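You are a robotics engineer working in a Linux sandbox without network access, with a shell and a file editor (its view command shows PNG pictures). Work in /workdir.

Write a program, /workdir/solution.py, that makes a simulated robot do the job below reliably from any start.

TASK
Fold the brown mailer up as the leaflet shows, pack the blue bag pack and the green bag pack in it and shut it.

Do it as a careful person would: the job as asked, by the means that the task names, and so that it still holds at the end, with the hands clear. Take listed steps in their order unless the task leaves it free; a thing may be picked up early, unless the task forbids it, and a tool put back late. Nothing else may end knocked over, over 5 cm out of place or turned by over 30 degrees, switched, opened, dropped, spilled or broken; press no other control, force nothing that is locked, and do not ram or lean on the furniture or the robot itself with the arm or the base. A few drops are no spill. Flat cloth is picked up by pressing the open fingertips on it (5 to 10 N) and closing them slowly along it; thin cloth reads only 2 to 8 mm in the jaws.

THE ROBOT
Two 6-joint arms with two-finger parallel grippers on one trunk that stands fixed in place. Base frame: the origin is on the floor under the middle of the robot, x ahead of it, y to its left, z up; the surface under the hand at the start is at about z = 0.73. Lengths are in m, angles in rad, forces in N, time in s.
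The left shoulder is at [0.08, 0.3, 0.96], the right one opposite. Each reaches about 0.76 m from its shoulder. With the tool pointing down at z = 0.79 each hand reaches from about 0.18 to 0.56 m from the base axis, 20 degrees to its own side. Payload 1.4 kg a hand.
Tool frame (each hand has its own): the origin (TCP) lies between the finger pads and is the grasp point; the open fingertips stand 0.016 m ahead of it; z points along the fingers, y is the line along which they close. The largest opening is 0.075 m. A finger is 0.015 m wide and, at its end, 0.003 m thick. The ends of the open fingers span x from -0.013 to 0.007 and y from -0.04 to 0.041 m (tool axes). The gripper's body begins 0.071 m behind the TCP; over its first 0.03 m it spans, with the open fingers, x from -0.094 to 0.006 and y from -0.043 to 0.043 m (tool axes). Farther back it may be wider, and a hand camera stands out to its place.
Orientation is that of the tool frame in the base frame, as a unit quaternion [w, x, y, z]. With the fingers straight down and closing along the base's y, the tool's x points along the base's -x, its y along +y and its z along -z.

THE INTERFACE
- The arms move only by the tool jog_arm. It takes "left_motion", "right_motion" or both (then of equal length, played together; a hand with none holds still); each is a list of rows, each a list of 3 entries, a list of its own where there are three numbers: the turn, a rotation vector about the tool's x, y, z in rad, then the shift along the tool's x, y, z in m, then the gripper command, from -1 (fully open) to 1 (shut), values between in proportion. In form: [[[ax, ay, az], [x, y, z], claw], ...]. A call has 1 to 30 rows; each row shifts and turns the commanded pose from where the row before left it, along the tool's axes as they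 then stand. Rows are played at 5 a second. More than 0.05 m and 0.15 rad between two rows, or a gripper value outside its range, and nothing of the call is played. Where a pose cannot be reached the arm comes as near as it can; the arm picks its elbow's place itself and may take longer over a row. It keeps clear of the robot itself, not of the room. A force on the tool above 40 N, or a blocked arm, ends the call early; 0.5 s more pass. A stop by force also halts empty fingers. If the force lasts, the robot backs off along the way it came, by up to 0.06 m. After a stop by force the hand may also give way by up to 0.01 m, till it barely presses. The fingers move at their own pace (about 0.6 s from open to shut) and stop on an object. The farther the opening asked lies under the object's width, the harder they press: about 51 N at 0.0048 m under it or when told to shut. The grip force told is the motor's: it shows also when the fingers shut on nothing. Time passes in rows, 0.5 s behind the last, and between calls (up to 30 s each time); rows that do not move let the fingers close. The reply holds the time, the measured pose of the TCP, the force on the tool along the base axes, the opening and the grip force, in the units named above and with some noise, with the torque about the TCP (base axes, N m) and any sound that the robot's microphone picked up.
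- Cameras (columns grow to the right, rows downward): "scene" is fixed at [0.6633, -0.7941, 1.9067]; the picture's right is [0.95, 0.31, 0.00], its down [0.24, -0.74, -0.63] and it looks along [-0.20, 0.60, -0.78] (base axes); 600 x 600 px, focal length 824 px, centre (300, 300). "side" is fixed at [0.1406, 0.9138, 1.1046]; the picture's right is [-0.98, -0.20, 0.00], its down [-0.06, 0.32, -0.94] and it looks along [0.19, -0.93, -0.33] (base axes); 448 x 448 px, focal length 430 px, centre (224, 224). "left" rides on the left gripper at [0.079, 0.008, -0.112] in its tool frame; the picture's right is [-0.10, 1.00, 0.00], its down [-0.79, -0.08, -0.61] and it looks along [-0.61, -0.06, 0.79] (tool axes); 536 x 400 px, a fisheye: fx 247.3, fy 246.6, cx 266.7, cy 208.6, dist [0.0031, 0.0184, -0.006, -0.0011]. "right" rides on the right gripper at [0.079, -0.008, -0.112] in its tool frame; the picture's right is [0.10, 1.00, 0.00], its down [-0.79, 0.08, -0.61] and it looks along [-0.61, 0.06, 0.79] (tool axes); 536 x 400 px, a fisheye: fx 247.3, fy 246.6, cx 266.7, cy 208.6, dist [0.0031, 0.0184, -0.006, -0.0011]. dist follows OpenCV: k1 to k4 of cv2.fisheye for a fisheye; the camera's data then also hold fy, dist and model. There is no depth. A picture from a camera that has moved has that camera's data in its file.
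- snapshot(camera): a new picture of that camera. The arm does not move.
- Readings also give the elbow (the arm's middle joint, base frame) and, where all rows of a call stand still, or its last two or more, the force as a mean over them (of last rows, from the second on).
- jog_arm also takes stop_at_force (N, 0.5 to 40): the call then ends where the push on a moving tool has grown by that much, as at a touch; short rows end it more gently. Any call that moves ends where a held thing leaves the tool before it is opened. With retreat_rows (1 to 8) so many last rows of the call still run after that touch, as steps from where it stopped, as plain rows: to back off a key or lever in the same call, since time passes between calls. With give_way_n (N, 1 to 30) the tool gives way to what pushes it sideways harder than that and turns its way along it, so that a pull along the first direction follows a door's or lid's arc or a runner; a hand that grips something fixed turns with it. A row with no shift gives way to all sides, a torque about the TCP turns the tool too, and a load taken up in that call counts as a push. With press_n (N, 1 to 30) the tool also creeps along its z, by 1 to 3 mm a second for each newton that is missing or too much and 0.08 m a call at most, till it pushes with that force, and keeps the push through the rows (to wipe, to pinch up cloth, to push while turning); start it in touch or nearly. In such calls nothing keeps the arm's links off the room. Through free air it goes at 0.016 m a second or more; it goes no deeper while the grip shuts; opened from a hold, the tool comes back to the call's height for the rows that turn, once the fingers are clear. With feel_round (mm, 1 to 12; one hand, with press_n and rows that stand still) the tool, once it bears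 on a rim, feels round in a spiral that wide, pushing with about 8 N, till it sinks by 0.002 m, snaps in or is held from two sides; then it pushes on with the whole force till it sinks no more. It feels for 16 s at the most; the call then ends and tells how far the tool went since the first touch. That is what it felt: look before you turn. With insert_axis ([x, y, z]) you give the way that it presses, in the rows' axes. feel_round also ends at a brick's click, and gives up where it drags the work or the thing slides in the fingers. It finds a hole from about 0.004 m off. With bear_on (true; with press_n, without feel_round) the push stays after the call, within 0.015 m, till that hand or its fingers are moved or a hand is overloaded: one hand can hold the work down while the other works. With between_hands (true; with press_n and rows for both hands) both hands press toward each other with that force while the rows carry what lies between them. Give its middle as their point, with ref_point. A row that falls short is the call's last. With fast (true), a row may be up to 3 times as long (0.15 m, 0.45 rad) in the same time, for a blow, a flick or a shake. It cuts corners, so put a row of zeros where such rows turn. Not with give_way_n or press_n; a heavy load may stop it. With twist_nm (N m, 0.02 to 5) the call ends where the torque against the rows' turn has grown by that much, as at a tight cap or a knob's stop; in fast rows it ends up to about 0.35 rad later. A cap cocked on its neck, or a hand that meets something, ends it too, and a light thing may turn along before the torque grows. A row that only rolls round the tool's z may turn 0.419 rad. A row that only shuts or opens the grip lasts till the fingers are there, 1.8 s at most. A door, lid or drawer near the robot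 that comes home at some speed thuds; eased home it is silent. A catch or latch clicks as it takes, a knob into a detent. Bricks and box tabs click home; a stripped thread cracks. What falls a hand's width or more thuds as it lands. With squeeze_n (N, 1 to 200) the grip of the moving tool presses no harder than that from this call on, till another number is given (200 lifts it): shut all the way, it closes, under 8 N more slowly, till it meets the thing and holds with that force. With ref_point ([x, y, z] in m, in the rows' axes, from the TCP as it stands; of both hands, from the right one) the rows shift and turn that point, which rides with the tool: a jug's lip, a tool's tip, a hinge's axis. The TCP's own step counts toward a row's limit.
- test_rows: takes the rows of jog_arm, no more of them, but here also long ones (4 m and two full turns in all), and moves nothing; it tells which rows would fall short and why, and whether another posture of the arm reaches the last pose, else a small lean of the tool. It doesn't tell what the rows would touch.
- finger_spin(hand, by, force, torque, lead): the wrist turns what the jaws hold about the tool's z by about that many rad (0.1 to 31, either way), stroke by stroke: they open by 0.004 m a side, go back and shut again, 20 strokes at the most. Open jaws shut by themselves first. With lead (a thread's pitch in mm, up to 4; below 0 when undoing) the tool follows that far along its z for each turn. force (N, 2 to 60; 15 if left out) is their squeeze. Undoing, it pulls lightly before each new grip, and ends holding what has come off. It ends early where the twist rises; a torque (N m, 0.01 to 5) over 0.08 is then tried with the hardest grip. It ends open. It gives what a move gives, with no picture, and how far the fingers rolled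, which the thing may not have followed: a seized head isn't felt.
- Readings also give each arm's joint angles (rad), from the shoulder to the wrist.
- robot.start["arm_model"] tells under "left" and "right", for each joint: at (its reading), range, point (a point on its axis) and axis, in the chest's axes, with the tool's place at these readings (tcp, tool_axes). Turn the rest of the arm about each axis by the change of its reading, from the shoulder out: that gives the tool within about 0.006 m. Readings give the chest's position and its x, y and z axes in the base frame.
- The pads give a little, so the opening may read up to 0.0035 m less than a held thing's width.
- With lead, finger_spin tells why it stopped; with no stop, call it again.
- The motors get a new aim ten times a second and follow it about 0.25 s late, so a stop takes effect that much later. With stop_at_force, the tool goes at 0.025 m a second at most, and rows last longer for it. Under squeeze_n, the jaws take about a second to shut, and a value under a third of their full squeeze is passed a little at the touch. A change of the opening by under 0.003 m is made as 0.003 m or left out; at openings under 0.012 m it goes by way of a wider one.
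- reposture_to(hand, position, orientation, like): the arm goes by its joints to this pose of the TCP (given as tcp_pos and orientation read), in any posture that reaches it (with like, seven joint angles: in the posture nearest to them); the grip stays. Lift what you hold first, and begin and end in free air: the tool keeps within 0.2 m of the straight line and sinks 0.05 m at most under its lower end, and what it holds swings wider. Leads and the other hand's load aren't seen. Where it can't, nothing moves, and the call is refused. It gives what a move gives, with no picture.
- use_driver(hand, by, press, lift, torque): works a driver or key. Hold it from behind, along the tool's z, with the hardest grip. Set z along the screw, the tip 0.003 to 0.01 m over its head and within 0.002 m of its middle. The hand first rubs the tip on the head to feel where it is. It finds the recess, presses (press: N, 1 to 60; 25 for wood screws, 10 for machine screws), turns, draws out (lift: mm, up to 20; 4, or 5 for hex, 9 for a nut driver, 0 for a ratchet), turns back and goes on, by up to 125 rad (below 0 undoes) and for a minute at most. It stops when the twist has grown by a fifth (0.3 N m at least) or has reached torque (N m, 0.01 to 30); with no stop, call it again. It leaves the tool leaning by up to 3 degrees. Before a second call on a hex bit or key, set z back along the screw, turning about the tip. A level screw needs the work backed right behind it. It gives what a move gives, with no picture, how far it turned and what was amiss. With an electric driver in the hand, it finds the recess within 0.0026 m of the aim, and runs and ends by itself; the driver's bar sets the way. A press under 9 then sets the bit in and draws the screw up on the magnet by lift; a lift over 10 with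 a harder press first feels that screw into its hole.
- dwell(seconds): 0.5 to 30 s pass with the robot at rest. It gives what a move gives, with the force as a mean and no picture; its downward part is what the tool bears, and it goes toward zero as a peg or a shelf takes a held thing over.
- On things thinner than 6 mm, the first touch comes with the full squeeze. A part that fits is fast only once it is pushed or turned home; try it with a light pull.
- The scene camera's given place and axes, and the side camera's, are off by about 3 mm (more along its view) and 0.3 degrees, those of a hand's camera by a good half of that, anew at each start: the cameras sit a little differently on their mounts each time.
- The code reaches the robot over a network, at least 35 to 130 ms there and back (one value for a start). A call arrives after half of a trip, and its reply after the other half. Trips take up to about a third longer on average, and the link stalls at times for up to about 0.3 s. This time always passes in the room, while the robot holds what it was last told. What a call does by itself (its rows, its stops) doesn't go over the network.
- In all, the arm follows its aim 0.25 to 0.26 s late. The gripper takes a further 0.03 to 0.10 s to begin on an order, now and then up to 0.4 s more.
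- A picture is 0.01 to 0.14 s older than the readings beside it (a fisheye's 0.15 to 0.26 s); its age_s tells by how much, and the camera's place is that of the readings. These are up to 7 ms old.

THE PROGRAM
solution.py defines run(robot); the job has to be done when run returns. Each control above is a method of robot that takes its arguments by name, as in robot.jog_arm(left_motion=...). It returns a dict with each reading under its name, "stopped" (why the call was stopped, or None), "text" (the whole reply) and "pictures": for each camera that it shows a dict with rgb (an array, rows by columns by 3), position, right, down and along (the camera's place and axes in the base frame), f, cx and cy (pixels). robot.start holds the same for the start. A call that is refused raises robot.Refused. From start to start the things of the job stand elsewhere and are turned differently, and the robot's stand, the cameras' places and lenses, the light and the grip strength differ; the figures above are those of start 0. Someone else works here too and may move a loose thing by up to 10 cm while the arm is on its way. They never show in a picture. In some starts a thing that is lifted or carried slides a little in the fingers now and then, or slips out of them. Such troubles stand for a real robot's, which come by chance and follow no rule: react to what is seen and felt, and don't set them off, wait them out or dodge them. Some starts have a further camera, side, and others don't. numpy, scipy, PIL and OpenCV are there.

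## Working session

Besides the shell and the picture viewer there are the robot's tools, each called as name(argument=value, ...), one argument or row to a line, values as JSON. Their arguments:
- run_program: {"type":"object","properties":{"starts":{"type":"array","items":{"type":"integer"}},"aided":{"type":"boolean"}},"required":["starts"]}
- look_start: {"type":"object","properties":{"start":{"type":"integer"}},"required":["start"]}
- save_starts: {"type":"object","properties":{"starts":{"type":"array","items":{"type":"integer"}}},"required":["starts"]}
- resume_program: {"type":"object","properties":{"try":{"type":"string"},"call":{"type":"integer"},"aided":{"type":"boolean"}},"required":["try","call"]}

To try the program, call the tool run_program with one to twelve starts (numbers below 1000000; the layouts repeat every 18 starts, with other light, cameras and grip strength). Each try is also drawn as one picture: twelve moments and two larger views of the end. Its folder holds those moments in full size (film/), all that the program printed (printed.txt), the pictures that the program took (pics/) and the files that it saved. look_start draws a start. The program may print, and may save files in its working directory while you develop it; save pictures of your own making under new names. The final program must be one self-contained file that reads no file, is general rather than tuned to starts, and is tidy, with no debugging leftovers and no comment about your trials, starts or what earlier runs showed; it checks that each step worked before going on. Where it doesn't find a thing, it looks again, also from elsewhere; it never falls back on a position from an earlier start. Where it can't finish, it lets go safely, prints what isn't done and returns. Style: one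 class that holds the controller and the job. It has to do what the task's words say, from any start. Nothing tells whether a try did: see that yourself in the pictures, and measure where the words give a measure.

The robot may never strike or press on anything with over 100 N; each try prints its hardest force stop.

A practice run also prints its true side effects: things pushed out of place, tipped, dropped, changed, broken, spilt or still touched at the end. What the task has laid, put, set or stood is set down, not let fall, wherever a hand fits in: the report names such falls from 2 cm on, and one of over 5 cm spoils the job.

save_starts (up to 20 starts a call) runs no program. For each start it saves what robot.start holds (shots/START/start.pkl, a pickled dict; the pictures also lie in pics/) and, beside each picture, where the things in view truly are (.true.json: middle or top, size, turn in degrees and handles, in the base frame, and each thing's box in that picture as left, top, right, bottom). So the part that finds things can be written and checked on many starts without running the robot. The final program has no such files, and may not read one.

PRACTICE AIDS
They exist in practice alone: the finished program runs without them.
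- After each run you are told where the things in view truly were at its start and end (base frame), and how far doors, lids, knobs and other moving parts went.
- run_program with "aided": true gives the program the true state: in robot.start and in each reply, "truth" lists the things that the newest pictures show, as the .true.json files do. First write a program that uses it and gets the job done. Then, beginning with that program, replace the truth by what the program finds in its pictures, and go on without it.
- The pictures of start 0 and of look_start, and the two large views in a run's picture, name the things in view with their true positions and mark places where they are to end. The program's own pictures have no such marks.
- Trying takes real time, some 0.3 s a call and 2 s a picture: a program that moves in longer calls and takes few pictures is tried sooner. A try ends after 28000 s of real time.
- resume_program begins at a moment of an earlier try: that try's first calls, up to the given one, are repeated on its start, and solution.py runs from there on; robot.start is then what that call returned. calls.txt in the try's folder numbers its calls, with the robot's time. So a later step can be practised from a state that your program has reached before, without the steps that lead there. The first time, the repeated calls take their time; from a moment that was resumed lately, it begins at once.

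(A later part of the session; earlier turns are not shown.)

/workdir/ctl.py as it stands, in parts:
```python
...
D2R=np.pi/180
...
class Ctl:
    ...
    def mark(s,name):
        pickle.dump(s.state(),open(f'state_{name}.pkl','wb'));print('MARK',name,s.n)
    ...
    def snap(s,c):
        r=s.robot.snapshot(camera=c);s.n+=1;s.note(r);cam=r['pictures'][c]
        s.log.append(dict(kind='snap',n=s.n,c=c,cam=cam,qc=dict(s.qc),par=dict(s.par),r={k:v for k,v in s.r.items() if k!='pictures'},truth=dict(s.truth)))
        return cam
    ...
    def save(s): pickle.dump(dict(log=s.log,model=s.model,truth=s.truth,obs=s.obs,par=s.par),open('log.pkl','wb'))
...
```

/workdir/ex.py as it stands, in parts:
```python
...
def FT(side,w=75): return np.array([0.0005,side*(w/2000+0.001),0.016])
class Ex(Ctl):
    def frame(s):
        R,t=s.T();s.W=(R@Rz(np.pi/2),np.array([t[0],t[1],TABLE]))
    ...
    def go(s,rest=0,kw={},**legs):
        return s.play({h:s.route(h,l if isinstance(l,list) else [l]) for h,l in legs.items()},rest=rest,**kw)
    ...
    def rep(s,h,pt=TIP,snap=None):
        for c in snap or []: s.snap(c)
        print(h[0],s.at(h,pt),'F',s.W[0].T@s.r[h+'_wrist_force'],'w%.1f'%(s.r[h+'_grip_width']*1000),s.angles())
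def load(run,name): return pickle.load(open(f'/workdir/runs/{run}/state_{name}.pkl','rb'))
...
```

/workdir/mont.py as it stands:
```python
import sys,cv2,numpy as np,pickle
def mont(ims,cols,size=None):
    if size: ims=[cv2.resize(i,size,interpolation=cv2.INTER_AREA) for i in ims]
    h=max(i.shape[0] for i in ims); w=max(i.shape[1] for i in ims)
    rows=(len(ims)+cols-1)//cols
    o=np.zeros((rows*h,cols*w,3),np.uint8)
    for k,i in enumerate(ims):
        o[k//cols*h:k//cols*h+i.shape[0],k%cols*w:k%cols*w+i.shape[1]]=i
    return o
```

run_program(
  starts=[14],
  aided=true,
)

```text
start 14: the program ran to its end; ended at 103 s after 55 calls; force stops 0; side effects: order box is still touched; picture: runs/012_start14/film.png
truly, at the start (base frame, m): brown mailer middle [0.445, -0.003, 0.731], turned -71.0 degrees; blue bag pack middle [0.562, 0.377, 0.738], turned 42.0 degrees; brown mailer inside top [0.449, -0.002, 0.733], turned -71.0 degrees; green bag pack middle [0.608, -0.293, 0.738], turned 153.0 degrees; brown mailer left inner wall middle [0.383, 0.175, 0.731], turned to 0.0 degrees (shut 90.0, open 0.0); brown mailer right inner wall middle [0.507, -0.18, 0.731], turned to 0.0 degrees (shut 90.0, open 0.0); brown mailer right front ear middle [0.405, -0.137, 0.731], turned to -0.0 degrees (shut 90.0, open 0.0)
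truly, at the end (base frame, m): brown mailer middle [0.449, 0.0, 0.731], turned -73.0 degrees; blue bag pack middle [0.562, 0.377, 0.738], turned 42.0 degrees; brown mailer inside top [0.453, 0.001, 0.733], turned -73.0 degrees; green bag pack middle [0.608, -0.293, 0.738], turned 153.0 degrees; brown mailer right outer wall middle [0.485, -0.118, 0.732], turned to 0.0 degrees (shut 90.0, open 0.0); brown mailer right wall top middle [0.495, -0.149, 0.732], turned to -0.0 degrees (shut 90.0, open 0.0); brown mailer front wall middle [0.37, -0.025, 0.732], turned to 0.7 degrees (shut 90.0, open 0.0); brown mailer right front ear middle [0.404, -0.133, 0.732], turned to 0.0 degrees (shut 90.0, open 0.0); brown mailer right back ear middle [0.561, -0.085, 0.732], turned to 0.0 degrees (shut 90.0, open 0.0); brown mailer left front ear middle [0.338, 0.084, 0.732], turned to 0.0 degrees (shut 90.0, open 0.0); brown mailer right inner wall middle [0.504, -0.18, 0.732], turned to -0.0 degrees (shut 90.0, open 0.0); brown mailer back wall middle [0.529, 0.024, 0.732], turned to 0.0 degrees (shut 90.0, open 0.0); brown mailer left outer wall middle [0.413, 0.117, 0.731], turned to -0.0 degrees (shut 90.0, open 0.0); brown mailer right lid wing middle [0.638, -0.051, 0.732], turned to 0.0 degrees (shut 90.0, open 0.0); brown mailer left wall top middle [0.404, 0.149, 0.731], turned to 0.0 degrees (shut 90.0, open 0.0); brown mailer lid middle [0.608, 0.048, 0.732], turned to -0.0 degrees (shut 90.0, open 0.0)
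truly, parts that move: brown mailer left inner wall turns from 90 (shut) to 0 (open) degrees: 0 at the start, 0 to 0 on the way, -0 at the end; brown mailer right inner wall turns from 90 (shut) to 0 (open) degrees: 0 at the start, 0 to 0 on the way, -0 at the end; brown mailer right front ear turns from 90 (shut) to 0 (open) degrees: -0 at the start, -0 to -0 on the way, 0 at the end; brown mailer left wall top turns from 90 (shut) to 0 (open) degrees: 0 at the start, 0 to 0 on the way, 0 at the end; brown mailer left outer wall turns from 90 (shut) to 0 (open) degrees: -0 at the start, -0 to -0 on the way, -0 at the end; brown mailer left front ear turns from 90 (shut) to 0 (open) degrees: -0 at the start, -0 to -0 on the way, 0 at the end; brown mailer right wall top turns from 90 (shut) to 0 (open) degrees: 0 at the start, 0 to 0 on the way, -0 at the end; brown mailer left back ear turns from 90 (shut) to 0 (open) degrees: 0 at the start, 0 to 0 on the way, 0 at the end
MARK cal 27
top 12
l [-121.    47.5    3.7] F [-0.3 -1.6  6.2] w75.0 [32] [0.445, -0.003, 0.731] -71 t0 
l [-109.6   47.3    3.7] F [-6.3  6.1  2.6] w75.0 [33] [0.446, -0.002, 0.731] -71 t0 
l [-99.5  46.4  13.5] F [ 0.8 -0.5 -2.5] w75.0 [34] [0.448, -0.001, 0.731] -72 t0 
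l [-134.9   48.2   22.3] F [ 1.1 -4.5 -2.2] w75.0 [35] [0.448, -0.001, 0.731] -72 t0 
top 20
l [-118.6   48.1    3.9] F [0.4 0.7 6.5] w75.0 [37] [0.448, -0.001, 0.731] -72 t0 
l [-106.7   47.     3.3] F [-4.4  5.4  2.5] w75.0 [38] [0.448, -0.001, 0.731] -72 t0 
l [-93.8  39.7  22.3] F [-0.6  0.  -3.1] w75.0 [39] [0.448, -0.001, 0.731] -73 t0 fw=1
l [-132.5   47.    29.9] F [ 1.3 -5.5 -0.9] w75.0 [40] [0.448, -0.001, 0.731] -73 t0 fw=1
top 30
l [-118.5   48.4    4. ] F [ 0.2 -0.5  5.3] w75.0 [42] [0.448, -0.001, 0.731] -73 t0 fw=1
l [-105.1   46.9    3.7] F [-4.5  4.6  2.5] w75.0 [43] [0.449, -0.001, 0.731] -73 t0 fw=1
l [-91.2  41.2  29. ] F [-0.4 -0.7 -2.1] w75.0 [44] [0.449, -0.001, 0.731] -73 t0 fw=1
l [-131.2   42.2   38.7] F [ 1.3 -6.  -1.7] w75.0 [45] [0.449, -0.001, 0.731] -73 t0 fw=1
top 45
l [-119.1   49.7    3.4] F [ 0.9 -1.1  6.7] w75.0 [47] [0.449, -0.001, 0.731] -73 t0 fw=1
l [-104.9   46.1    3.5] F [-5.4  6.4  1.7] w75.0 [48] [0.449, -0.001, 0.731] -73 t0 
l [-84.6  44.   38.7] F [-0.8  0.4 -3.2] w75.0 [49] [0.449, -0.001, 0.731] -73 t0 fw=1
l [-131.8   40.7   52. ] F [ 0.4 -6.1 -1. ] w75.0 [50] [0.449, -0.001, 0.731] -73 t0 fw=1
top 60
l [-118.7   49.3    3.3] F [-0.1 -1.2  6.5] w75.0 [52] [0.449, -0.001, 0.731] -73 t0 fw=1
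l [-104.8   46.8    3.5] F [-4.7  5.7  1.4] w75.0 [53] [0.449, 0.0, 0.731] -73 t0 fw=1
l [-75.6  43.6  48.7] F [-2.7  5.3  0.6] w75.0 [54] [0.449, 0.0, 0.731] -73 t0 
l [-134.4   41.9   62.7] F [ 2.7 -5.8 -0.2] w75.0 [55] [0.449, 0.0, 0.731] -73 t0 
MARK a 55
```

```bash
cd /workdir && ls && cat ctl.py
```

```text
__pycache__
a1.py
a2.py
a3.py
a4.py
a5.py
a6.py
a7.py
blank.py
ctl.py
dev.py
e1.py
ex.py
geo.py
kin.py
lg.py
mont.py
outl.py
pics
runs
shots
show.py
solution.py
start0
v
vis.py
import numpy as np,pickle,time,cv2
from kin import *
from blank import fitcam,moved
np.set_printoptions(precision=1,suppress=True,linewidth=200)
H=('left','right')
TABLE=0.730
TIP=np.array([0.0005,0,0.016])
D2R=np.pi/180
SIG=np.r_[np.array([3,1,1,4,1,4])*D2R,[.015,.015,.006],np.array([.7,1,1])*D2R,[.002]*3,np.array([.3,.3,.3])*D2R,np.array([.1,.1,.1,.15,.15,.15])*D2R,[.004]*6]
MEAN=np.r_[np.array([0,.8,0,0,0,0])*D2R,[0]*3,np.array([0,-1,0])*D2R,[0]*6,np.array([.2,.1,.1,.25,.23,.2])*D2R,[0]*6]
QMID=np.array([.5,.8,1.3,.7,1.6,0])
KP=np.array([80,80,80,10,10,10.])
class Ctl:
    def __init__(s,robot,state=None):
        s.robot=robot;r=robot.start;s.log=[];s.n=0;s.truth={}
        if state: s.__dict__.update(state)
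        else:
            s.model=r['arm_model']
            s.cmd={h:(np.array(r[h+'_tcp_pos']),q2R(r[h+'_orientation'])) for h in H}
            s.grip={h:-1. for h in H}
            s.par={h:MEAN.copy() for h in H};s.obs={h:[] for h in H}
            s.qc={h:np.array(r[h+'_joint angles'])[J] for h in H}
            s.aim={h:s.qc[h].copy() for h in H}
            s.dir={h:np.zeros(6) for h in H}
            s.band={h:np.array([.43,1.5,1.,.7,.72,.85])*D2R for h in H}
            s.bias={h:np.array([0,-.3,0,0,0,0])*D2R for h in H}
            s.push={h:np.zeros(3) for h in H}
        s.K={h:Kin(s.model[h]) for h in H}
        s.note(r)
    def state(s): return pickle.loads(pickle.dumps({k:v for k,v in s.__dict__.items() if k not in('robot','log','K','r')}))
    def mark(s,name):
        pickle.dump(s.state(),open(f'state_{name}.pkl','wb'));print('MARK',name,s.n)
    def note(s,r):
        if 'left_tcp_pos' in r: s.r=r
        t=r.get('truth')
        if t:
            for x in (t['things'] if isinstance(t,dict) else t): s.truth[x['name']]=dict(x,n=s.n)
    def q(s,h): return np.array(s.r[h+'_joint angles'])[J]
    def link(s,h,q,lag,par=None):
        z=s.par[h] if par is None else par
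        return q-z[18:24]*np.tanh(lag/(0.6*s.band[h]))
    def fk(s,h,th,par=None):
        z=s.par[h] if par is None else par;K=s.K[h]
        p,R=K.fk(th+z[:6]+z[24:30]*(th-QMID));B=rv(z[9:12])
        return B@(p-K.pt[0])+K.pt[0]+z[6:9]+B@R@z[12:15],B@R@rv(z[15:18])
    def ik(s,h,p,R,th,margin=0.0):
        z=s.par[h];K=s.K[h];B=rv(z[9:12]);R1=B.T@R@rv(-z[15:18])
        p1=B.T@(p-K.pt[0]-z[6:9])+K.pt[0]-R1@z[12:15]
        q,e=K.ik(p1,R1,th+z[:6],margin=-0.1)
        th=(q-z[:6]+z[24:30]*QMID)/(1+z[24:30])
        out=np.maximum(K.rng[:,0]+margin-th,th-K.rng[:,1]+margin).max()
        return th,e+max(0,out)*0.2
    def theta(s,h): return s.link(h,s.q(h),s.qc[h]-s.q(h))
    def pose(s,h): return s.fk(h,s.theta(h))
    def goal(s,h): return s.fk(h,s.aim[h])
    def tip(s,h,pt=TIP):
        p,R=s.pose(h);return p+R@pt
    def line(s,h,p,R,g=None,pt=TIP,v=0.025,w=0.09,n=None,push=None,frm=None):
        """waypoints (tcp,R,grip,push) moving the tool point pt straight to p"""
        p0,R0,g0,f0=frm or (*s.goal(h),s.grip[h],s.push[h]);p0=p0+R0@pt;d=logR(R0.T@R);p=np.array(p,float)
        if g is None: g=g0
        f=np.zeros(3) if push is None else np.array(push,float)
        n=n or max(1,int(np.ceil(max(np.linalg.norm(p-p0)/v,np.linalg.norm(d)/w))))
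        return [(p0+(p-p0)*t-R0@rv(d*t)@pt,R0@rv(d*t),g,f0+(f-f0)*t) for t in np.arange(1,n+1)/n]
    def route(s,h,legs):
        path=[]
        for l in legs: path+=s.line(h,frm=path[-1] if path else None,**l)
        return path
    def play(s,paths,rest=0,**kw):
        n=max(len(p) for p in paths.values());cs={}
        for h,path in paths.items():
            cs[h]=[]
            for i in range(n+rest):
                p,R,g,f=path[min(i,len(path)-1)]
                th,e=s.ik(h,p,R,s.aim[h])
                if e>2e-3: print('IK!',h,i,e,th.round(2))
                dq=th-s.aim[h];s.dir[h]=np.clip(s.dir[h]+dq/(0.15*D2R),-1,1);s.aim[h]=th
                Jm=s.K[h].jac(th)[2];Jt=Jm[:3]+np.cross(Jm[3:].T,R@TIP).T
                c=th+s.dir[h]*(s.band[h]+s.par[h][18:24])+s.bias[h]+Jt.T@f/KP
                cs[h].append((np.clip(c,s.K[h].rng[:,0]+.002,s.K[h].rng[:,1]-.002),g));s.push[h]=f
        return s.send(cs,**kw)
    def send(s,cs,**kw):
        rows={h:[] for h in cs}
        for i in range(len(next(iter(cs.values())))):
            m=1
            for h in cs:
                p,R=s.K[h].fk(cs[h][i][0]);p0,R0=s.cmd[h]
                m=max(m,int(np.ceil(max(np.linalg.norm(p-p0)/0.048,np.linalg.norm(logR(R0.T@R))/0.145))))
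            for h in cs:
                c,g=cs[h][i];p,R=s.K[h].fk(c)
                for k in range(m,0,-1):
                    p0,R0=s.cmd[h];d=logR(R0.T@R)/k;u=(p-p0)/k
                    rows[h].append([d.tolist(),(R0.T@u).tolist(),float(g)]);s.cmd[h]=(p0+u,R0@rv(d))
                s.qc[h]=c;s.grip[h]=g
        n=len(next(iter(rows.values())))
        for i in range(0,n,30):
            r=s.robot.jog_arm(**{h+'_motion':rows[h][i:i+30] for h in rows},**kw);s.n+=1;s.note(r)
            s.log.append(dict(kind='jog',n=s.n,qc=dict(s.qc),aim=dict(s.aim),dir=dict(s.dir),r={k:v for k,v in r.items() if k!='pictures'}))
            short=[(k,v) for k,v in r.items() if 'reach' in k]
            if r['stopped'] or short: print('STOPPED',s.n,r['stopped'],short);s.save();raise SystemExit
            extra=[(k,v) for k,v in r.items() if 'sound' in k or 'hear' in k]
            if extra: print(s.n,extra)
        return r
    def err(s,h,pt=TIP):
        p,R=s.goal(h);return s.tip(h,pt)-p-R@pt
    def trim(s,hs,tol=0.001,tries=3):
        for k in range(tries):
            cs={}
            for h in hs:
                if np.linalg.norm(s.err(h))<tol: continue
                e=s.aim[h]-s.theta(h);c=s.qc[h].copy();q=s.q(h)
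                for i in range(6):
                    if abs(e[i])<0.08*D2R: continue
                    if e[i]*s.dir[h][i]>0.5*abs(e[i]): c[i]+=e[i]
                    else:
                        s.dir[h][i]=np.sign(e[i]);c[i]=s.aim[h][i]+s.dir[h][i]*(s.band[h][i]+s.par[h][18+i])+s.bias[h][i]
                cs[h]=[(c,s.grip[h])]*2
            if not cs: break
            s.send(cs)
    def snap(s,c):
        r=s.robot.snapshot(camera=c);s.n+=1;s.note(r);cam=r['pictures'][c]
        s.log.append(dict(kind='snap',n=s.n,c=c,cam=cam,qc=dict(s.qc),par=dict(s.par),r={k:v for k,v in s.r.items() if k!='pictures'},truth=dict(s.truth)))
        return cam
    def mount(s,h,cam):
        p=np.array(s.r[h+'_tcp_pos']);R=q2R(s.r[h+'_orientation'])
        return R.T@(cam['position']-p),R.T@np.array([cam[k] for k in('right','down','along')]).T
    def placed(s,h,cam):
        t,A=s.mount(h,cam);p,R=s.pose(h);c=dict(cam);c['position']=p+R@t
        c['right'],c['down'],c['along']=(R@A).T
        return c
    def calib(s,h,T):
        cam=s.placed(h,s.snap(h));x,med,n,C=fitcam(cam,T);p,R=s.pose(h)
        pt=cam['position']+x[:3]+rv(x[3:])@(p-cam['position'])
        s.last=((pt-p)*1000,x[3:]/D2R,n)
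        s.obs[h].append((s.q(h),s.qc[h]-s.q(h),pt,rv(x[3:])@R));s.refit(h)
    def refit(s,h):
        def f(z):
            o=[]
            for q,lag,pt,Rt in s.obs[h]:
                p,R=s.fk(h,s.link(h,q,lag,z),z);o+=[(p-pt)/0.0007,logR(R@Rt.T)/(0.2*D2R)]
            return np.r_[np.concatenate(o),(z-MEAN)/SIG]
        z=s.par[h].copy()
        for it in range(2):
            r=f(z);Jm=np.array([(f(z+np.eye(len(z))[j]*SIG[j]*.01)-r)/.01 for j in range(len(z))]).T
            z=z-SIG*np.linalg.lstsq(Jm,r,rcond=None)[0]
        s.par[h]=z
    def save(s): pickle.dump(dict(log=s.log,model=s.model,truth=s.truth,obs=s.obs,par=s.par),open('log.pkl','wb'))
    def T(s):
        m=s.truth['brown mailer'];return Rz(np.radians(m['yaw'])),np.array(m['centre'][:2]+[0.7315])
    def angles(s):
        ab=lambda n:''.join(w[0] if w!='wing' else 'W' for w in n.split()[2:])
        m=s.truth['brown mailer']
        return f"[{s.n}] {m['centre']} {m['yaw']:.0f} t{m['tilt']} "+' '.join(f"{ab(n)}={t['now']:.0f}"+('' if t['n']==s.n else '?') for n,t in sorted(s.truth.items()) if 'now' in t and abs(t['now'])>0.9)
```

```bash
cd /workdir && cat ex.py kin.py vis.py blank.py solution.py show.py lg.py
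```

```text
from ctl import *
from mont import mont
def ori(az=0,roll=0,pitch=0): return Rz(az*D2R)@Rx(roll*D2R)@Ry(pitch*D2R)@DOWN
def G(w): return 1-2*w/75.
def FT(side,w=75): return np.array([0.0005,side*(w/2000+0.001),0.016])
class Ex(Ctl):
    def frame(s):
        R,t=s.T();s.W=(R@Rz(np.pi/2),np.array([t[0],t[1],TABLE]))
    def leg(s,p,o,g=None,pt=TIP,push=None,**k):
        R,t=s.W
        return dict(p=R@(np.array(p)/1000)+t,R=R@(ori(*o) if len(o)==3 and np.ndim(o)==1 else o),g=None if g is None else G(g),pt=pt,push=None if push is None else R@np.array(push,float),**k)
    def go(s,rest=0,kw={},**legs):
        return s.play({h:s.route(h,l if isinstance(l,list) else [l]) for h,l in legs.items()},rest=rest,**kw)
    def at(s,h,pt=TIP):
        R,t=s.W;return (R.T@(s.tip(h,pt)-t)*1000).round(1)
    def rep(s,h,pt=TIP,snap=None):
        for c in snap or []: s.snap(c)
        print(h[0],s.at(h,pt),'F',s.W[0].T@s.r[h+'_wrist_force'],'w%.1f'%(s.r[h+'_grip_width']*1000),s.angles())
def load(run,name): return pickle.load(open(f'/workdir/runs/{run}/state_{name}.pkl','rb'))
def calibrate(d,n=6):
    rng=np.random.default_rng(1)
    T=d.T();c=T[1]+T[0]@[0,0.02,0]
    park={'left':np.array([0.3,0.36,0.9]),'right':np.array([0.3,-0.36,0.9])}
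    d.play({h:d.line(h,park[h],DOWN) for h in H})
    for h,sg in (('left',1),('right',-1)):
        k=0
        while k<n:
            p=c+[rng.uniform(-.08,.04),sg*rng.uniform(-.03,.14),rng.uniform(0.05,0.11)]
            az=np.arctan2(p[1]-sg*.3,p[0]-.06)
            R=Rz(az+rng.uniform(-1,1)*0.5)@Ry(rng.uniform(-.6,.2))@Rx(rng.uniform(-.6,.6))@DOWN@Rz(rng.uniform(-1.2,1.2))
            path=d.line(h,p,R);q=d.aim[h];ok=True
            for pp,RR,g,f in path:
                q,e=d.ik(h,pp,RR,q,margin=0.08)
                if e>1e-3 or q[2]<0.4: ok=False;break
            if not ok: continue
            d.play({h:path},rest=4);d.calib(h,T);k+=1
        d.play({h:d.line(h,park[h],DOWN)})
    d.mark('cal')
import numpy as np
from scipy.spatial.transform import Rotation as Rot
def rv(v): return Rot.from_rotvec(v).as_matrix()
def logR(R): return Rot.from_matrix(R).as_rotvec()
def q2R(q): return Rot.from_quat([q[1],q[2],q[3],q[0]]).as_matrix()
def R2q(R):
    x=Rot.from_matrix(R).as_quat(); return [float(x[3]),float(x[0]),float(x[1]),float(x[2])]
def Rz(a): return rv([0,0,a])
def Ry(a): return rv([0,a,0])
def Rx(a): return rv([a,0,0])
DOWN=np.diag([-1.,1,-1])
J=[0,1,3,4,5,6]
class Kin:
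    def __init__(s,m,chest=(0,0,0.96)):
        s.at=np.array(m['at'])[J]; s.rng=np.array(m['range'])[J]
        s.pt=np.array(m['point'])[J]+chest; a=np.array(m['axis'])[J]; s.ax=a/np.linalg.norm(a,axis=1)[:,None]
        s.tcp=np.array(m['tcp'])+chest; s.R=Rot.from_matrix(np.array(m['tool_axes']).T).as_matrix()
        s.K=[np.cross(np.eye(3),a) for a in s.ax]; s.K2=[k@k for k in s.K]
    def fk(s,q,full=False):
        R=np.eye(3);t=np.zeros(3);P=[];A=[]
        for i in range(6):
            P.append(R@s.pt[i]+t);A.append(R@s.ax[i])
            d=q[i]-s.at[i]
            r=np.eye(3)+np.sin(d)*s.K[i]+(1-np.cos(d))*s.K2[i]
            t=t+R@(s.pt[i]-r@s.pt[i]);R=R@r
        p=R@s.tcp+t
        if full: return p,R@s.R,np.array(P),np.array(A)
        return p,R@s.R
    def jac(s,q):
        p,R,P,A=s.fk(q,True)
        return p,R,np.vstack([np.cross(A,p-P).T,A.T])
    def ik(s,p,R,q0,it=60,margin=0.0):
        q=np.array(q0,float);W=np.array([1,1,1,.2,.2,.2])
        for i in range(it):
            p1,R1,Jm=s.jac(q);e=np.r_[p-p1,logR(R@R1.T)]*W
            if np.linalg.norm(e)<2e-5: break
            Jw=Jm*W[:,None]
            dq=np.linalg.solve(Jw.T@Jw+1e-4*np.eye(6),Jw.T@e)
            q=np.clip(q+dq/max(1,np.abs(dq).max()/0.4),s.rng[:,0]+margin,s.rng[:,1]-margin)
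        return q,np.linalg.norm(e)
import cv2,json,numpy as np
def load(p):
    c=json.load(open(p.replace('.png','.json'))); c['rgb']=cv2.imread(p)[:,:,::-1].copy(); return c
def project(c,P):
    d=np.asarray(P,float)-np.array(c['position'])
    x=d@np.array(c['right']);y=d@np.array(c['down']);z=d@np.array(c['along'])
    if c.get('model')=='fisheye':
        r=np.hypot(x,y)+1e-12; t=np.arctan2(r,z); k=c['dist']
        td=t*(1+k[0]*t**2+k[1]*t**4+k[2]*t**6+k[3]*t**8)
        return np.stack([c['cx']+c['f']*td*x/r,c['cy']+c['fy']*td*y/r],-1)
    return np.stack([c['cx']+c['f']*x/z,c['cy']+c['f']*y/z],-1)
def rect(c,o,u,v,w,h):
    X,Y=np.meshgrid(np.arange(w),np.arange(h))
    P=np.array(o)+X[...,None]*np.array(u)+Y[...,None]*np.array(v)
    m=project(c,P).astype(np.float32)
    return cv2.remap(c['rgb'],m[...,0],m[...,1],cv2.INTER_CUBIC)
import numpy as np,cv2
from kin import *
from vis import project
HALF=[(0,-103.5),(5,-104.5),(9,-108),(11,-113),(90,-113),(90,-111),(116,-110),(140,-95),(140,-60),(137,-57.5),(152.5,-55.5),(152.5,-51.5),(217,-49),(217,49),(152.5,51.5),(152.5,55.5),(137,57.5),(140,60),(140,95),(116,110),(90,111),(84,113.5),(98,120),(110,129),(122,142),(132.5,158),(132.5,192),(82,210.5),(82,217),(78,217),(78,253),(76,261),(70,267),(62,269.5),(0,269.5)]
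OUT=np.array(HALF+[(-x,y) for x,y in HALF[-2:0:-1]])/1000
def samples(step=0.005):
    P=[];N=[]
    for a,b in zip(OUT,np.roll(OUT,-1,0)):
        L=np.linalg.norm(b-a)
        if L<0.008: continue
        t=(b-a)/L;n=max(1,int((L-0.004)/step))
        for u in (np.arange(n)+.5)/n:
            P.append(a+t*(0.002+u*(L-0.004)));N.append([t[1],-t[0]])
    return np.array(P),np.array(N)
SP,SN=samples()
def brown(rgb):
    f=cv2.GaussianBlur(rgb.astype(np.float32),(0,0),0.7)
    return (f[...,0]-f[...,2])/(f.sum(2)+40),f.mean(2)
def samp(im,uv): return cv2.remap(im,uv[...,0].astype(np.float32),uv[...,1].astype(np.float32),cv2.INTER_LINEAR,borderValue=np.nan)
def moved(cam,x):
    c=dict(cam);R=rv(x[3:]);c['position']=np.array(cam['position'])+x[:3]
    for k in('right','down','along'):c[k]=R@np.array(cam[k])
    return c
def fitcam(cam,T,out=False):
    R,t=T;b,lum=brown(cam['rgb'])
    P0=np.c_[SP,np.zeros(len(SP))]@R.T+t;N=np.c_[SN,np.zeros(len(SP))]@R.T
    x=np.zeros(6)
    for rad in (30,24,16,10,6,4,3,3):
        c=moved(cam,x)
        facing=((c['position']-P0)*N).sum(1)>0
        P=P0+np.where(facing,-0.0015,0.0015)[:,None]*[0,0,1]
        u=project(c,P);tn=project(c,P+np.cross([0,0,1],N)*1e-3)-u;tn/=np.linalg.norm(tn,axis=1)[:,None]
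        n=np.c_[tn[:,1],-tn[:,0]];n*=np.sign(((project(c,P+N*1e-3)-u)*n).sum(1))[:,None]
        ts=np.arange(-rad-3,rad+3.1,0.5);G=u[:,None]+n[:,None]*ts[None,:,None]
        B=samp(b,G);L=samp(lum,G)
        g=(B[:,:-4]-B[:,4:]);g[(L[:,4:]<55)|np.isnan(g)]=0
        g=g[:,4:-4];tt=ts[6:-6]
        k=g.argmax(1);i=np.arange(len(k));w=g[i,k];kk=k.clip(1,g.shape[1]-2)
        a,m,e=g[i,kk-1],g[i,kk],g[i,kk+1];off=tt[kk]+0.5*np.clip(0.5*(a-e)/(a-2*m+e-1e-9),-1,1)
        ok=(w>0.04)&(k==kk);tgt=u+n*off[:,None]
        for it in range(4):
            f=lambda x:((project(moved(cam,x),P[ok])-tgt[ok])*n[ok]).sum(1)
            r=f(x);Jm=np.array([(f(x+np.eye(6)[j]*1e-5)-r)/1e-5 for j in range(6)]).T
            W=1/(1+(r/max(0.6,rad/5))**2)
            Pr=np.diag([1/.01**2]*3+[1/.06**2]*3)*(1+rad**2/10)
            Hs=Jm.T@(Jm*W[:,None])+Pr
            x=x-np.linalg.solve(Hs,Jm.T@(W*r)+Pr@x)
    r=f(x)
    if out: return x,r,ok,u,tgt
    return x,np.median(np.abs(r)),int((np.abs(r)<1).sum()),np.linalg.inv(Hs)
import sys; sys.path.insert(0,'/workdir')
from ex import *
def run(robot):
    d=Ex(robot);calibrate(d);d.snap('scene');d.frame();L=d.leg
    f=FT(-1);oh=(20,25,-15);o=(-90,6,-2);h='left'
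    d.go(right=[L((0,-70,60),oh,0)],left=[L((-125,45,60),o,75,f)])
    d.go(right=[L((0,-70,3),oh,v=.008),L((0,-70,3),oh,push=(0,0,-5),n=3)]);d.frame()
    for top in (12,20,30,45,60):
        print('top',top)
        d.go(left=[L((-122,45,25),o,75,f),L((-122,45,1),o,75,f,v=.008),L((-122,45,1),o,75,f,push=(0,0,-.5),n=1)],rest=1);d.rep(h,f,[h])
        d.go(left=L((-113,45,1),o,75,f,push=(3,0,-.3),n=4));d.rep(h,f)
        P=lambda a:L((-54-59*np.cos(a*D2R),45,1+59*np.sin(a*D2R)),o,75,f,push=(3*np.cos(a*D2R),0,-3*np.sin(a*D2R)),n=1)
        d.go(left=[P(a) for a in np.linspace(0,top,top//5+1)[1:]]);d.rep(h,f)
        d.go(left=L((-135,45,10+59*np.sin(top*D2R)),o,75,f));d.rep(h,f)
    d.mark('a');d.save()
import sys,glob,pickle,cv2,os
from mont import *
# show.py cams [run] [from] [to] [cols] [scale]
run=sys.argv[2] if len(sys.argv)>2 and sys.argv[2]!='-' else sorted(glob.glob('runs/*'))[-1][5:]
a=int(sys.argv[3]) if len(sys.argv)>3 else 0;b=int(sys.argv[4]) if len(sys.argv)>4 else 10**6
cols=int(sys.argv[5]) if len(sys.argv)>5 else 4;sc=float(sys.argv[6]) if len(sys.argv)>6 else 0.75
from vis import project
D=pickle.load(open(f'runs/{run}/log.pkl','rb'));ims=[]
for e in D['log']:
    if e['kind']=='snap' and e['c'] in sys.argv[1].split(',') and a<=e['n']<=b:
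        im=e['cam']['rgb'][:,:,::-1].copy()
        if e['c'] in('scene','side'):
            c=np.array(e['truth']['brown mailer']['centre'] if e.get('truth') else e['centre'])+[0,0,0.05];u=project(e['cam'],c);k=e['cam']['f']/np.linalg.norm(c-e['cam']['position'])
            z=536/(0.46*k);im=cv2.warpAffine(im,np.array([[z,0,268-z*u[0]],[0,z,200-z*u[1]]]),(536,400),flags=cv2.INTER_CUBIC)
        cv2.putText(im,str(e['n']),(5,25),0,0.9,(0,0,255),2);ims.append(cv2.resize(im,None,fx=sc,fy=sc,interpolation=cv2.INTER_AREA))
cv2.imwrite('v/a.png',mont(ims,cols));print(len(ims))
import pickle,sys,glob,numpy as np
from kin import *
np.set_printoptions(precision=1,suppress=True,linewidth=200)
run=sys.argv[1] if sys.argv[1]!='-' else sorted(glob.glob('runs/*'))[-1][5:]
D=pickle.load(open(f'runs/{run}/log.pkl','rb'))
known=('tcp_pos','orientation','wrist_force','ft_torque','grip_width','finger_force','joint angles','elbow','chest','time_s','joints allow')
for e in D['log']:
    if e['kind']=='jog' and int(sys.argv[2])<=e['n']<=int(sys.argv[3]):
        r=e['r'];print(e['n'],r['time_s'],*[np.degrees(e['qc'][h]-np.array(r[h+'_joint angles'])[J]) for h in('left','right')],[l for l in r['text'].split('\n') if not any(k in l for k in known)])
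```

```bash
cd /workdir && ls runs && python show.py left 012_start14 27 200 3 1.0 && cat runs/012_start14/printed.txt | head -60; ls runs/012_start14 runs/012_start14/film
```

```text
002_start7
003_start4
004_start10
004_start7
005_start0
006_start4
007_start4
008_start4
009_start4
010_start4
011_start4
012_start14
5
MARK cal 27
top 12
l [-121.    47.5    3.7] F [-0.3 -1.6  6.2] w75.0 [32] [0.445, -0.003, 0.731] -71 t0 
l [-109.6   47.3    3.7] F [-6.3  6.1  2.6] w75.0 [33] [0.446, -0.002, 0.731] -71 t0 
l [-99.5  46.4  13.5] F [ 0.8 -0.5 -2.5] w75.0 [34] [0.448, -0.001, 0.731] -72 t0 
l [-134.9   48.2   22.3] F [ 1.1 -4.5 -2.2] w75.0 [35] [0.448, -0.001, 0.731] -72 t0 
top 20
l [-118.6   48.1    3.9] F [0.4 0.7 6.5] w75.0 [37] [0.448, -0.001, 0.731] -72 t0 
l [-106.7   47.     3.3] F [-4.4  5.4  2.5] w75.0 [38] [0.448, -0.001, 0.731] -72 t0 
l [-93.8  39.7  22.3] F [-0.6  0.  -3.1] w75.0 [39] [0.448, -0.001, 0.731] -73 t0 fw=1
l [-132.5   47.    29.9] F [ 1.3 -5.5 -0.9] w75.0 [40] [0.448, -0.001, 0.731] -73 t0 fw=1
top 30
l [-118.5   48.4    4. ] F [ 0.2 -0.5  5.3] w75.0 [42] [0.448, -0.001, 0.731] -73 t0 fw=1
l [-105.1   46.9    3.7] F [-4.5  4.6  2.5] w75.0 [43] [0.449, -0.001, 0.731] -73 t0 fw=1
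l [-91.2  41.2  29. ] F [-0.4 -0.7 -2.1] w75.0 [44] [0.449, -0.001, 0.731] -73 t0 fw=1
l [-131.2   42.2   38.7] F [ 1.3 -6.  -1.7] w75.0 [45] [0.449, -0.001, 0.731] -73 t0 fw=1
top 45
l [-119.1   49.7    3.4] F [ 0.9 -1.1  6.7] w75.0 [47] [0.449, -0.001, 0.731] -73 t0 fw=1
l [-104.9   46.1    3.5] F [-5.4  6.4  1.7] w75.0 [48] [0.449, -0.001, 0.731] -73 t0 
l [-84.6  44.   38.7] F [-0.8  0.4 -3.2] w75.0 [49] [0.449, -0.001, 0.731] -73 t0 fw=1
l [-131.8   40.7   52. ] F [ 0.4 -6.1 -1. ] w75.0 [50] [0.449, -0.001, 0.731] -73 t0 fw=1
top 60
l [-118.7   49.3    3.3] F [-0.1 -1.2  6.5] w75.0 [52] [0.449, -0.001, 0.731] -73 t0 fw=1
l [-104.8   46.8    3.5] F [-4.7  5.7  1.4] w75.0 [53] [0.449, 0.0, 0.731] -73 t0 fw=1
l [-75.6  43.6  48.7] F [-2.7  5.3  0.6] w75.0 [54] [0.449, 0.0, 0.731] -73 t0 
l [-134.4   41.9   62.7] F [ 2.7 -5.8 -0.2] w75.0 [55] [0.449, 0.0, 0.731] -73 t0 
MARK a 55
runs/012_start14:
calls.txt
film
film.png
log.pkl
pics
printed.txt
solution.py
state_a.pkl
state_cal.pkl

runs/012_start14/film:
00_0s.png
01_11s.png
02_17s.png
03_29s.png
04_34s.png
05_49s.png
06_59s.png
07_70s.png
08_76s.png
09_87s.png
10_94s.png
11_103s.png
```

View /workdir/v/a.png

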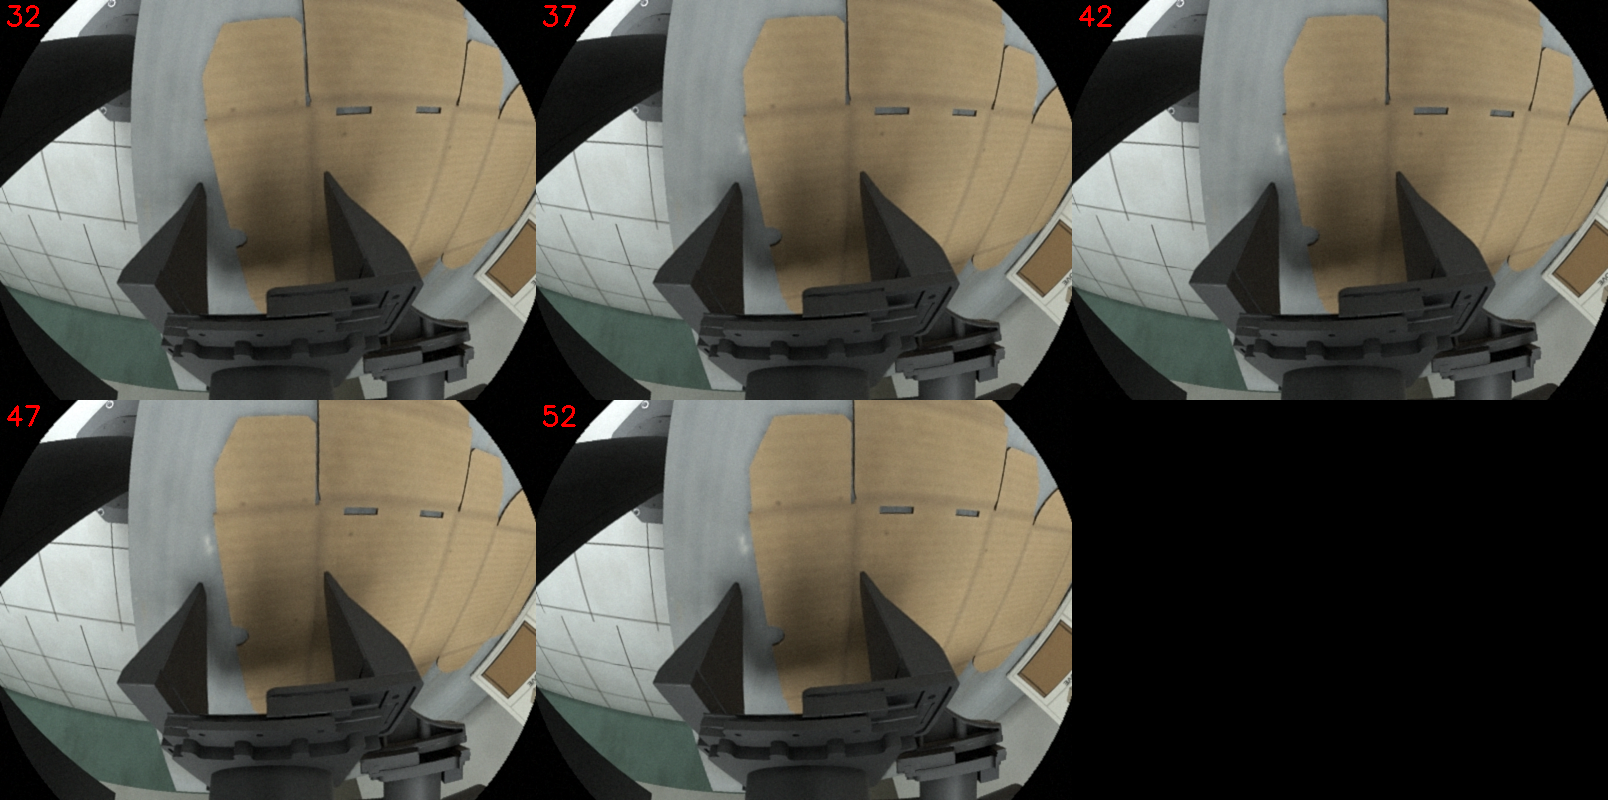

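View /workdir/start0/pics/000_scene.png

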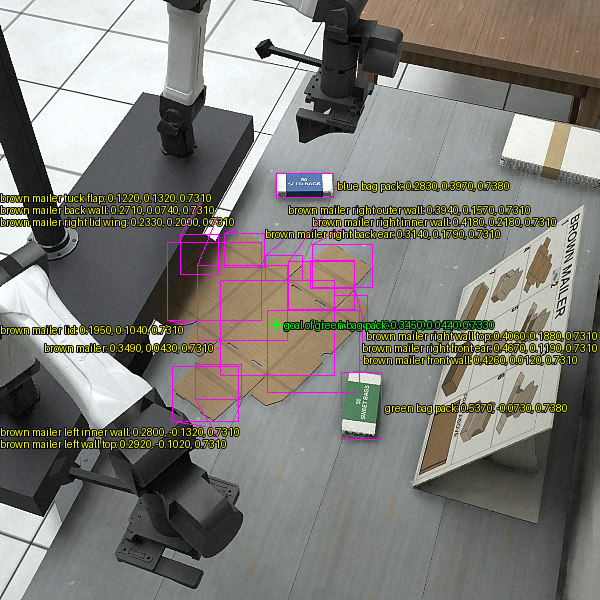

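```bash
cd /workdir && cat > solution.py <<'E'
import sys; sys.path.insert(0,'/workdir')
from ex import *
def run(robot):
    d=Ex(robot,load('012_start14','cal'));d.snap('scene');d.frame();L=d.leg
    f=FT(-1);oh=(45,25,-5);o=(-90,6,-2);h='left';Y=30
    d.go(right=[L((25,0,60),oh,0)],left=[L((-125,Y,60),o,75,f)])
    d.go(right=[L((25,0,3),oh,v=.008),L((25,0,3),oh,push=(0,0,-12),n=4)]);d.frame();d.rep('right')
    d.go(left=[L((-122,Y,25),o,75,f),L((-122,Y,1),o,75,f,v=.008),L((-122,Y,1),o,75,f,push=(0,0,-1),n=1)],rest=1);d.rep(h,f)
    d.go(left=L((-112,Y,1),o,75,f,push=(6,0,-.5),n=5));d.rep(h,f)
    P=lambda a,F=6:L((-54-59*np.cos(a*D2R),Y,1+59*np.sin(a*D2R)),o,75,f,push=(F*np.cos(a*D2R),0,0),n=1)
    for a in (10,20,30,40):
        d.go(left=[P(a-5,6),P(a,6-a/10)]);d.rep(h,f)
    d.snap('left');d.snap('side');d.snap('scene')
    d.mark('a');d.save()
E
```

```text
(no output)
```

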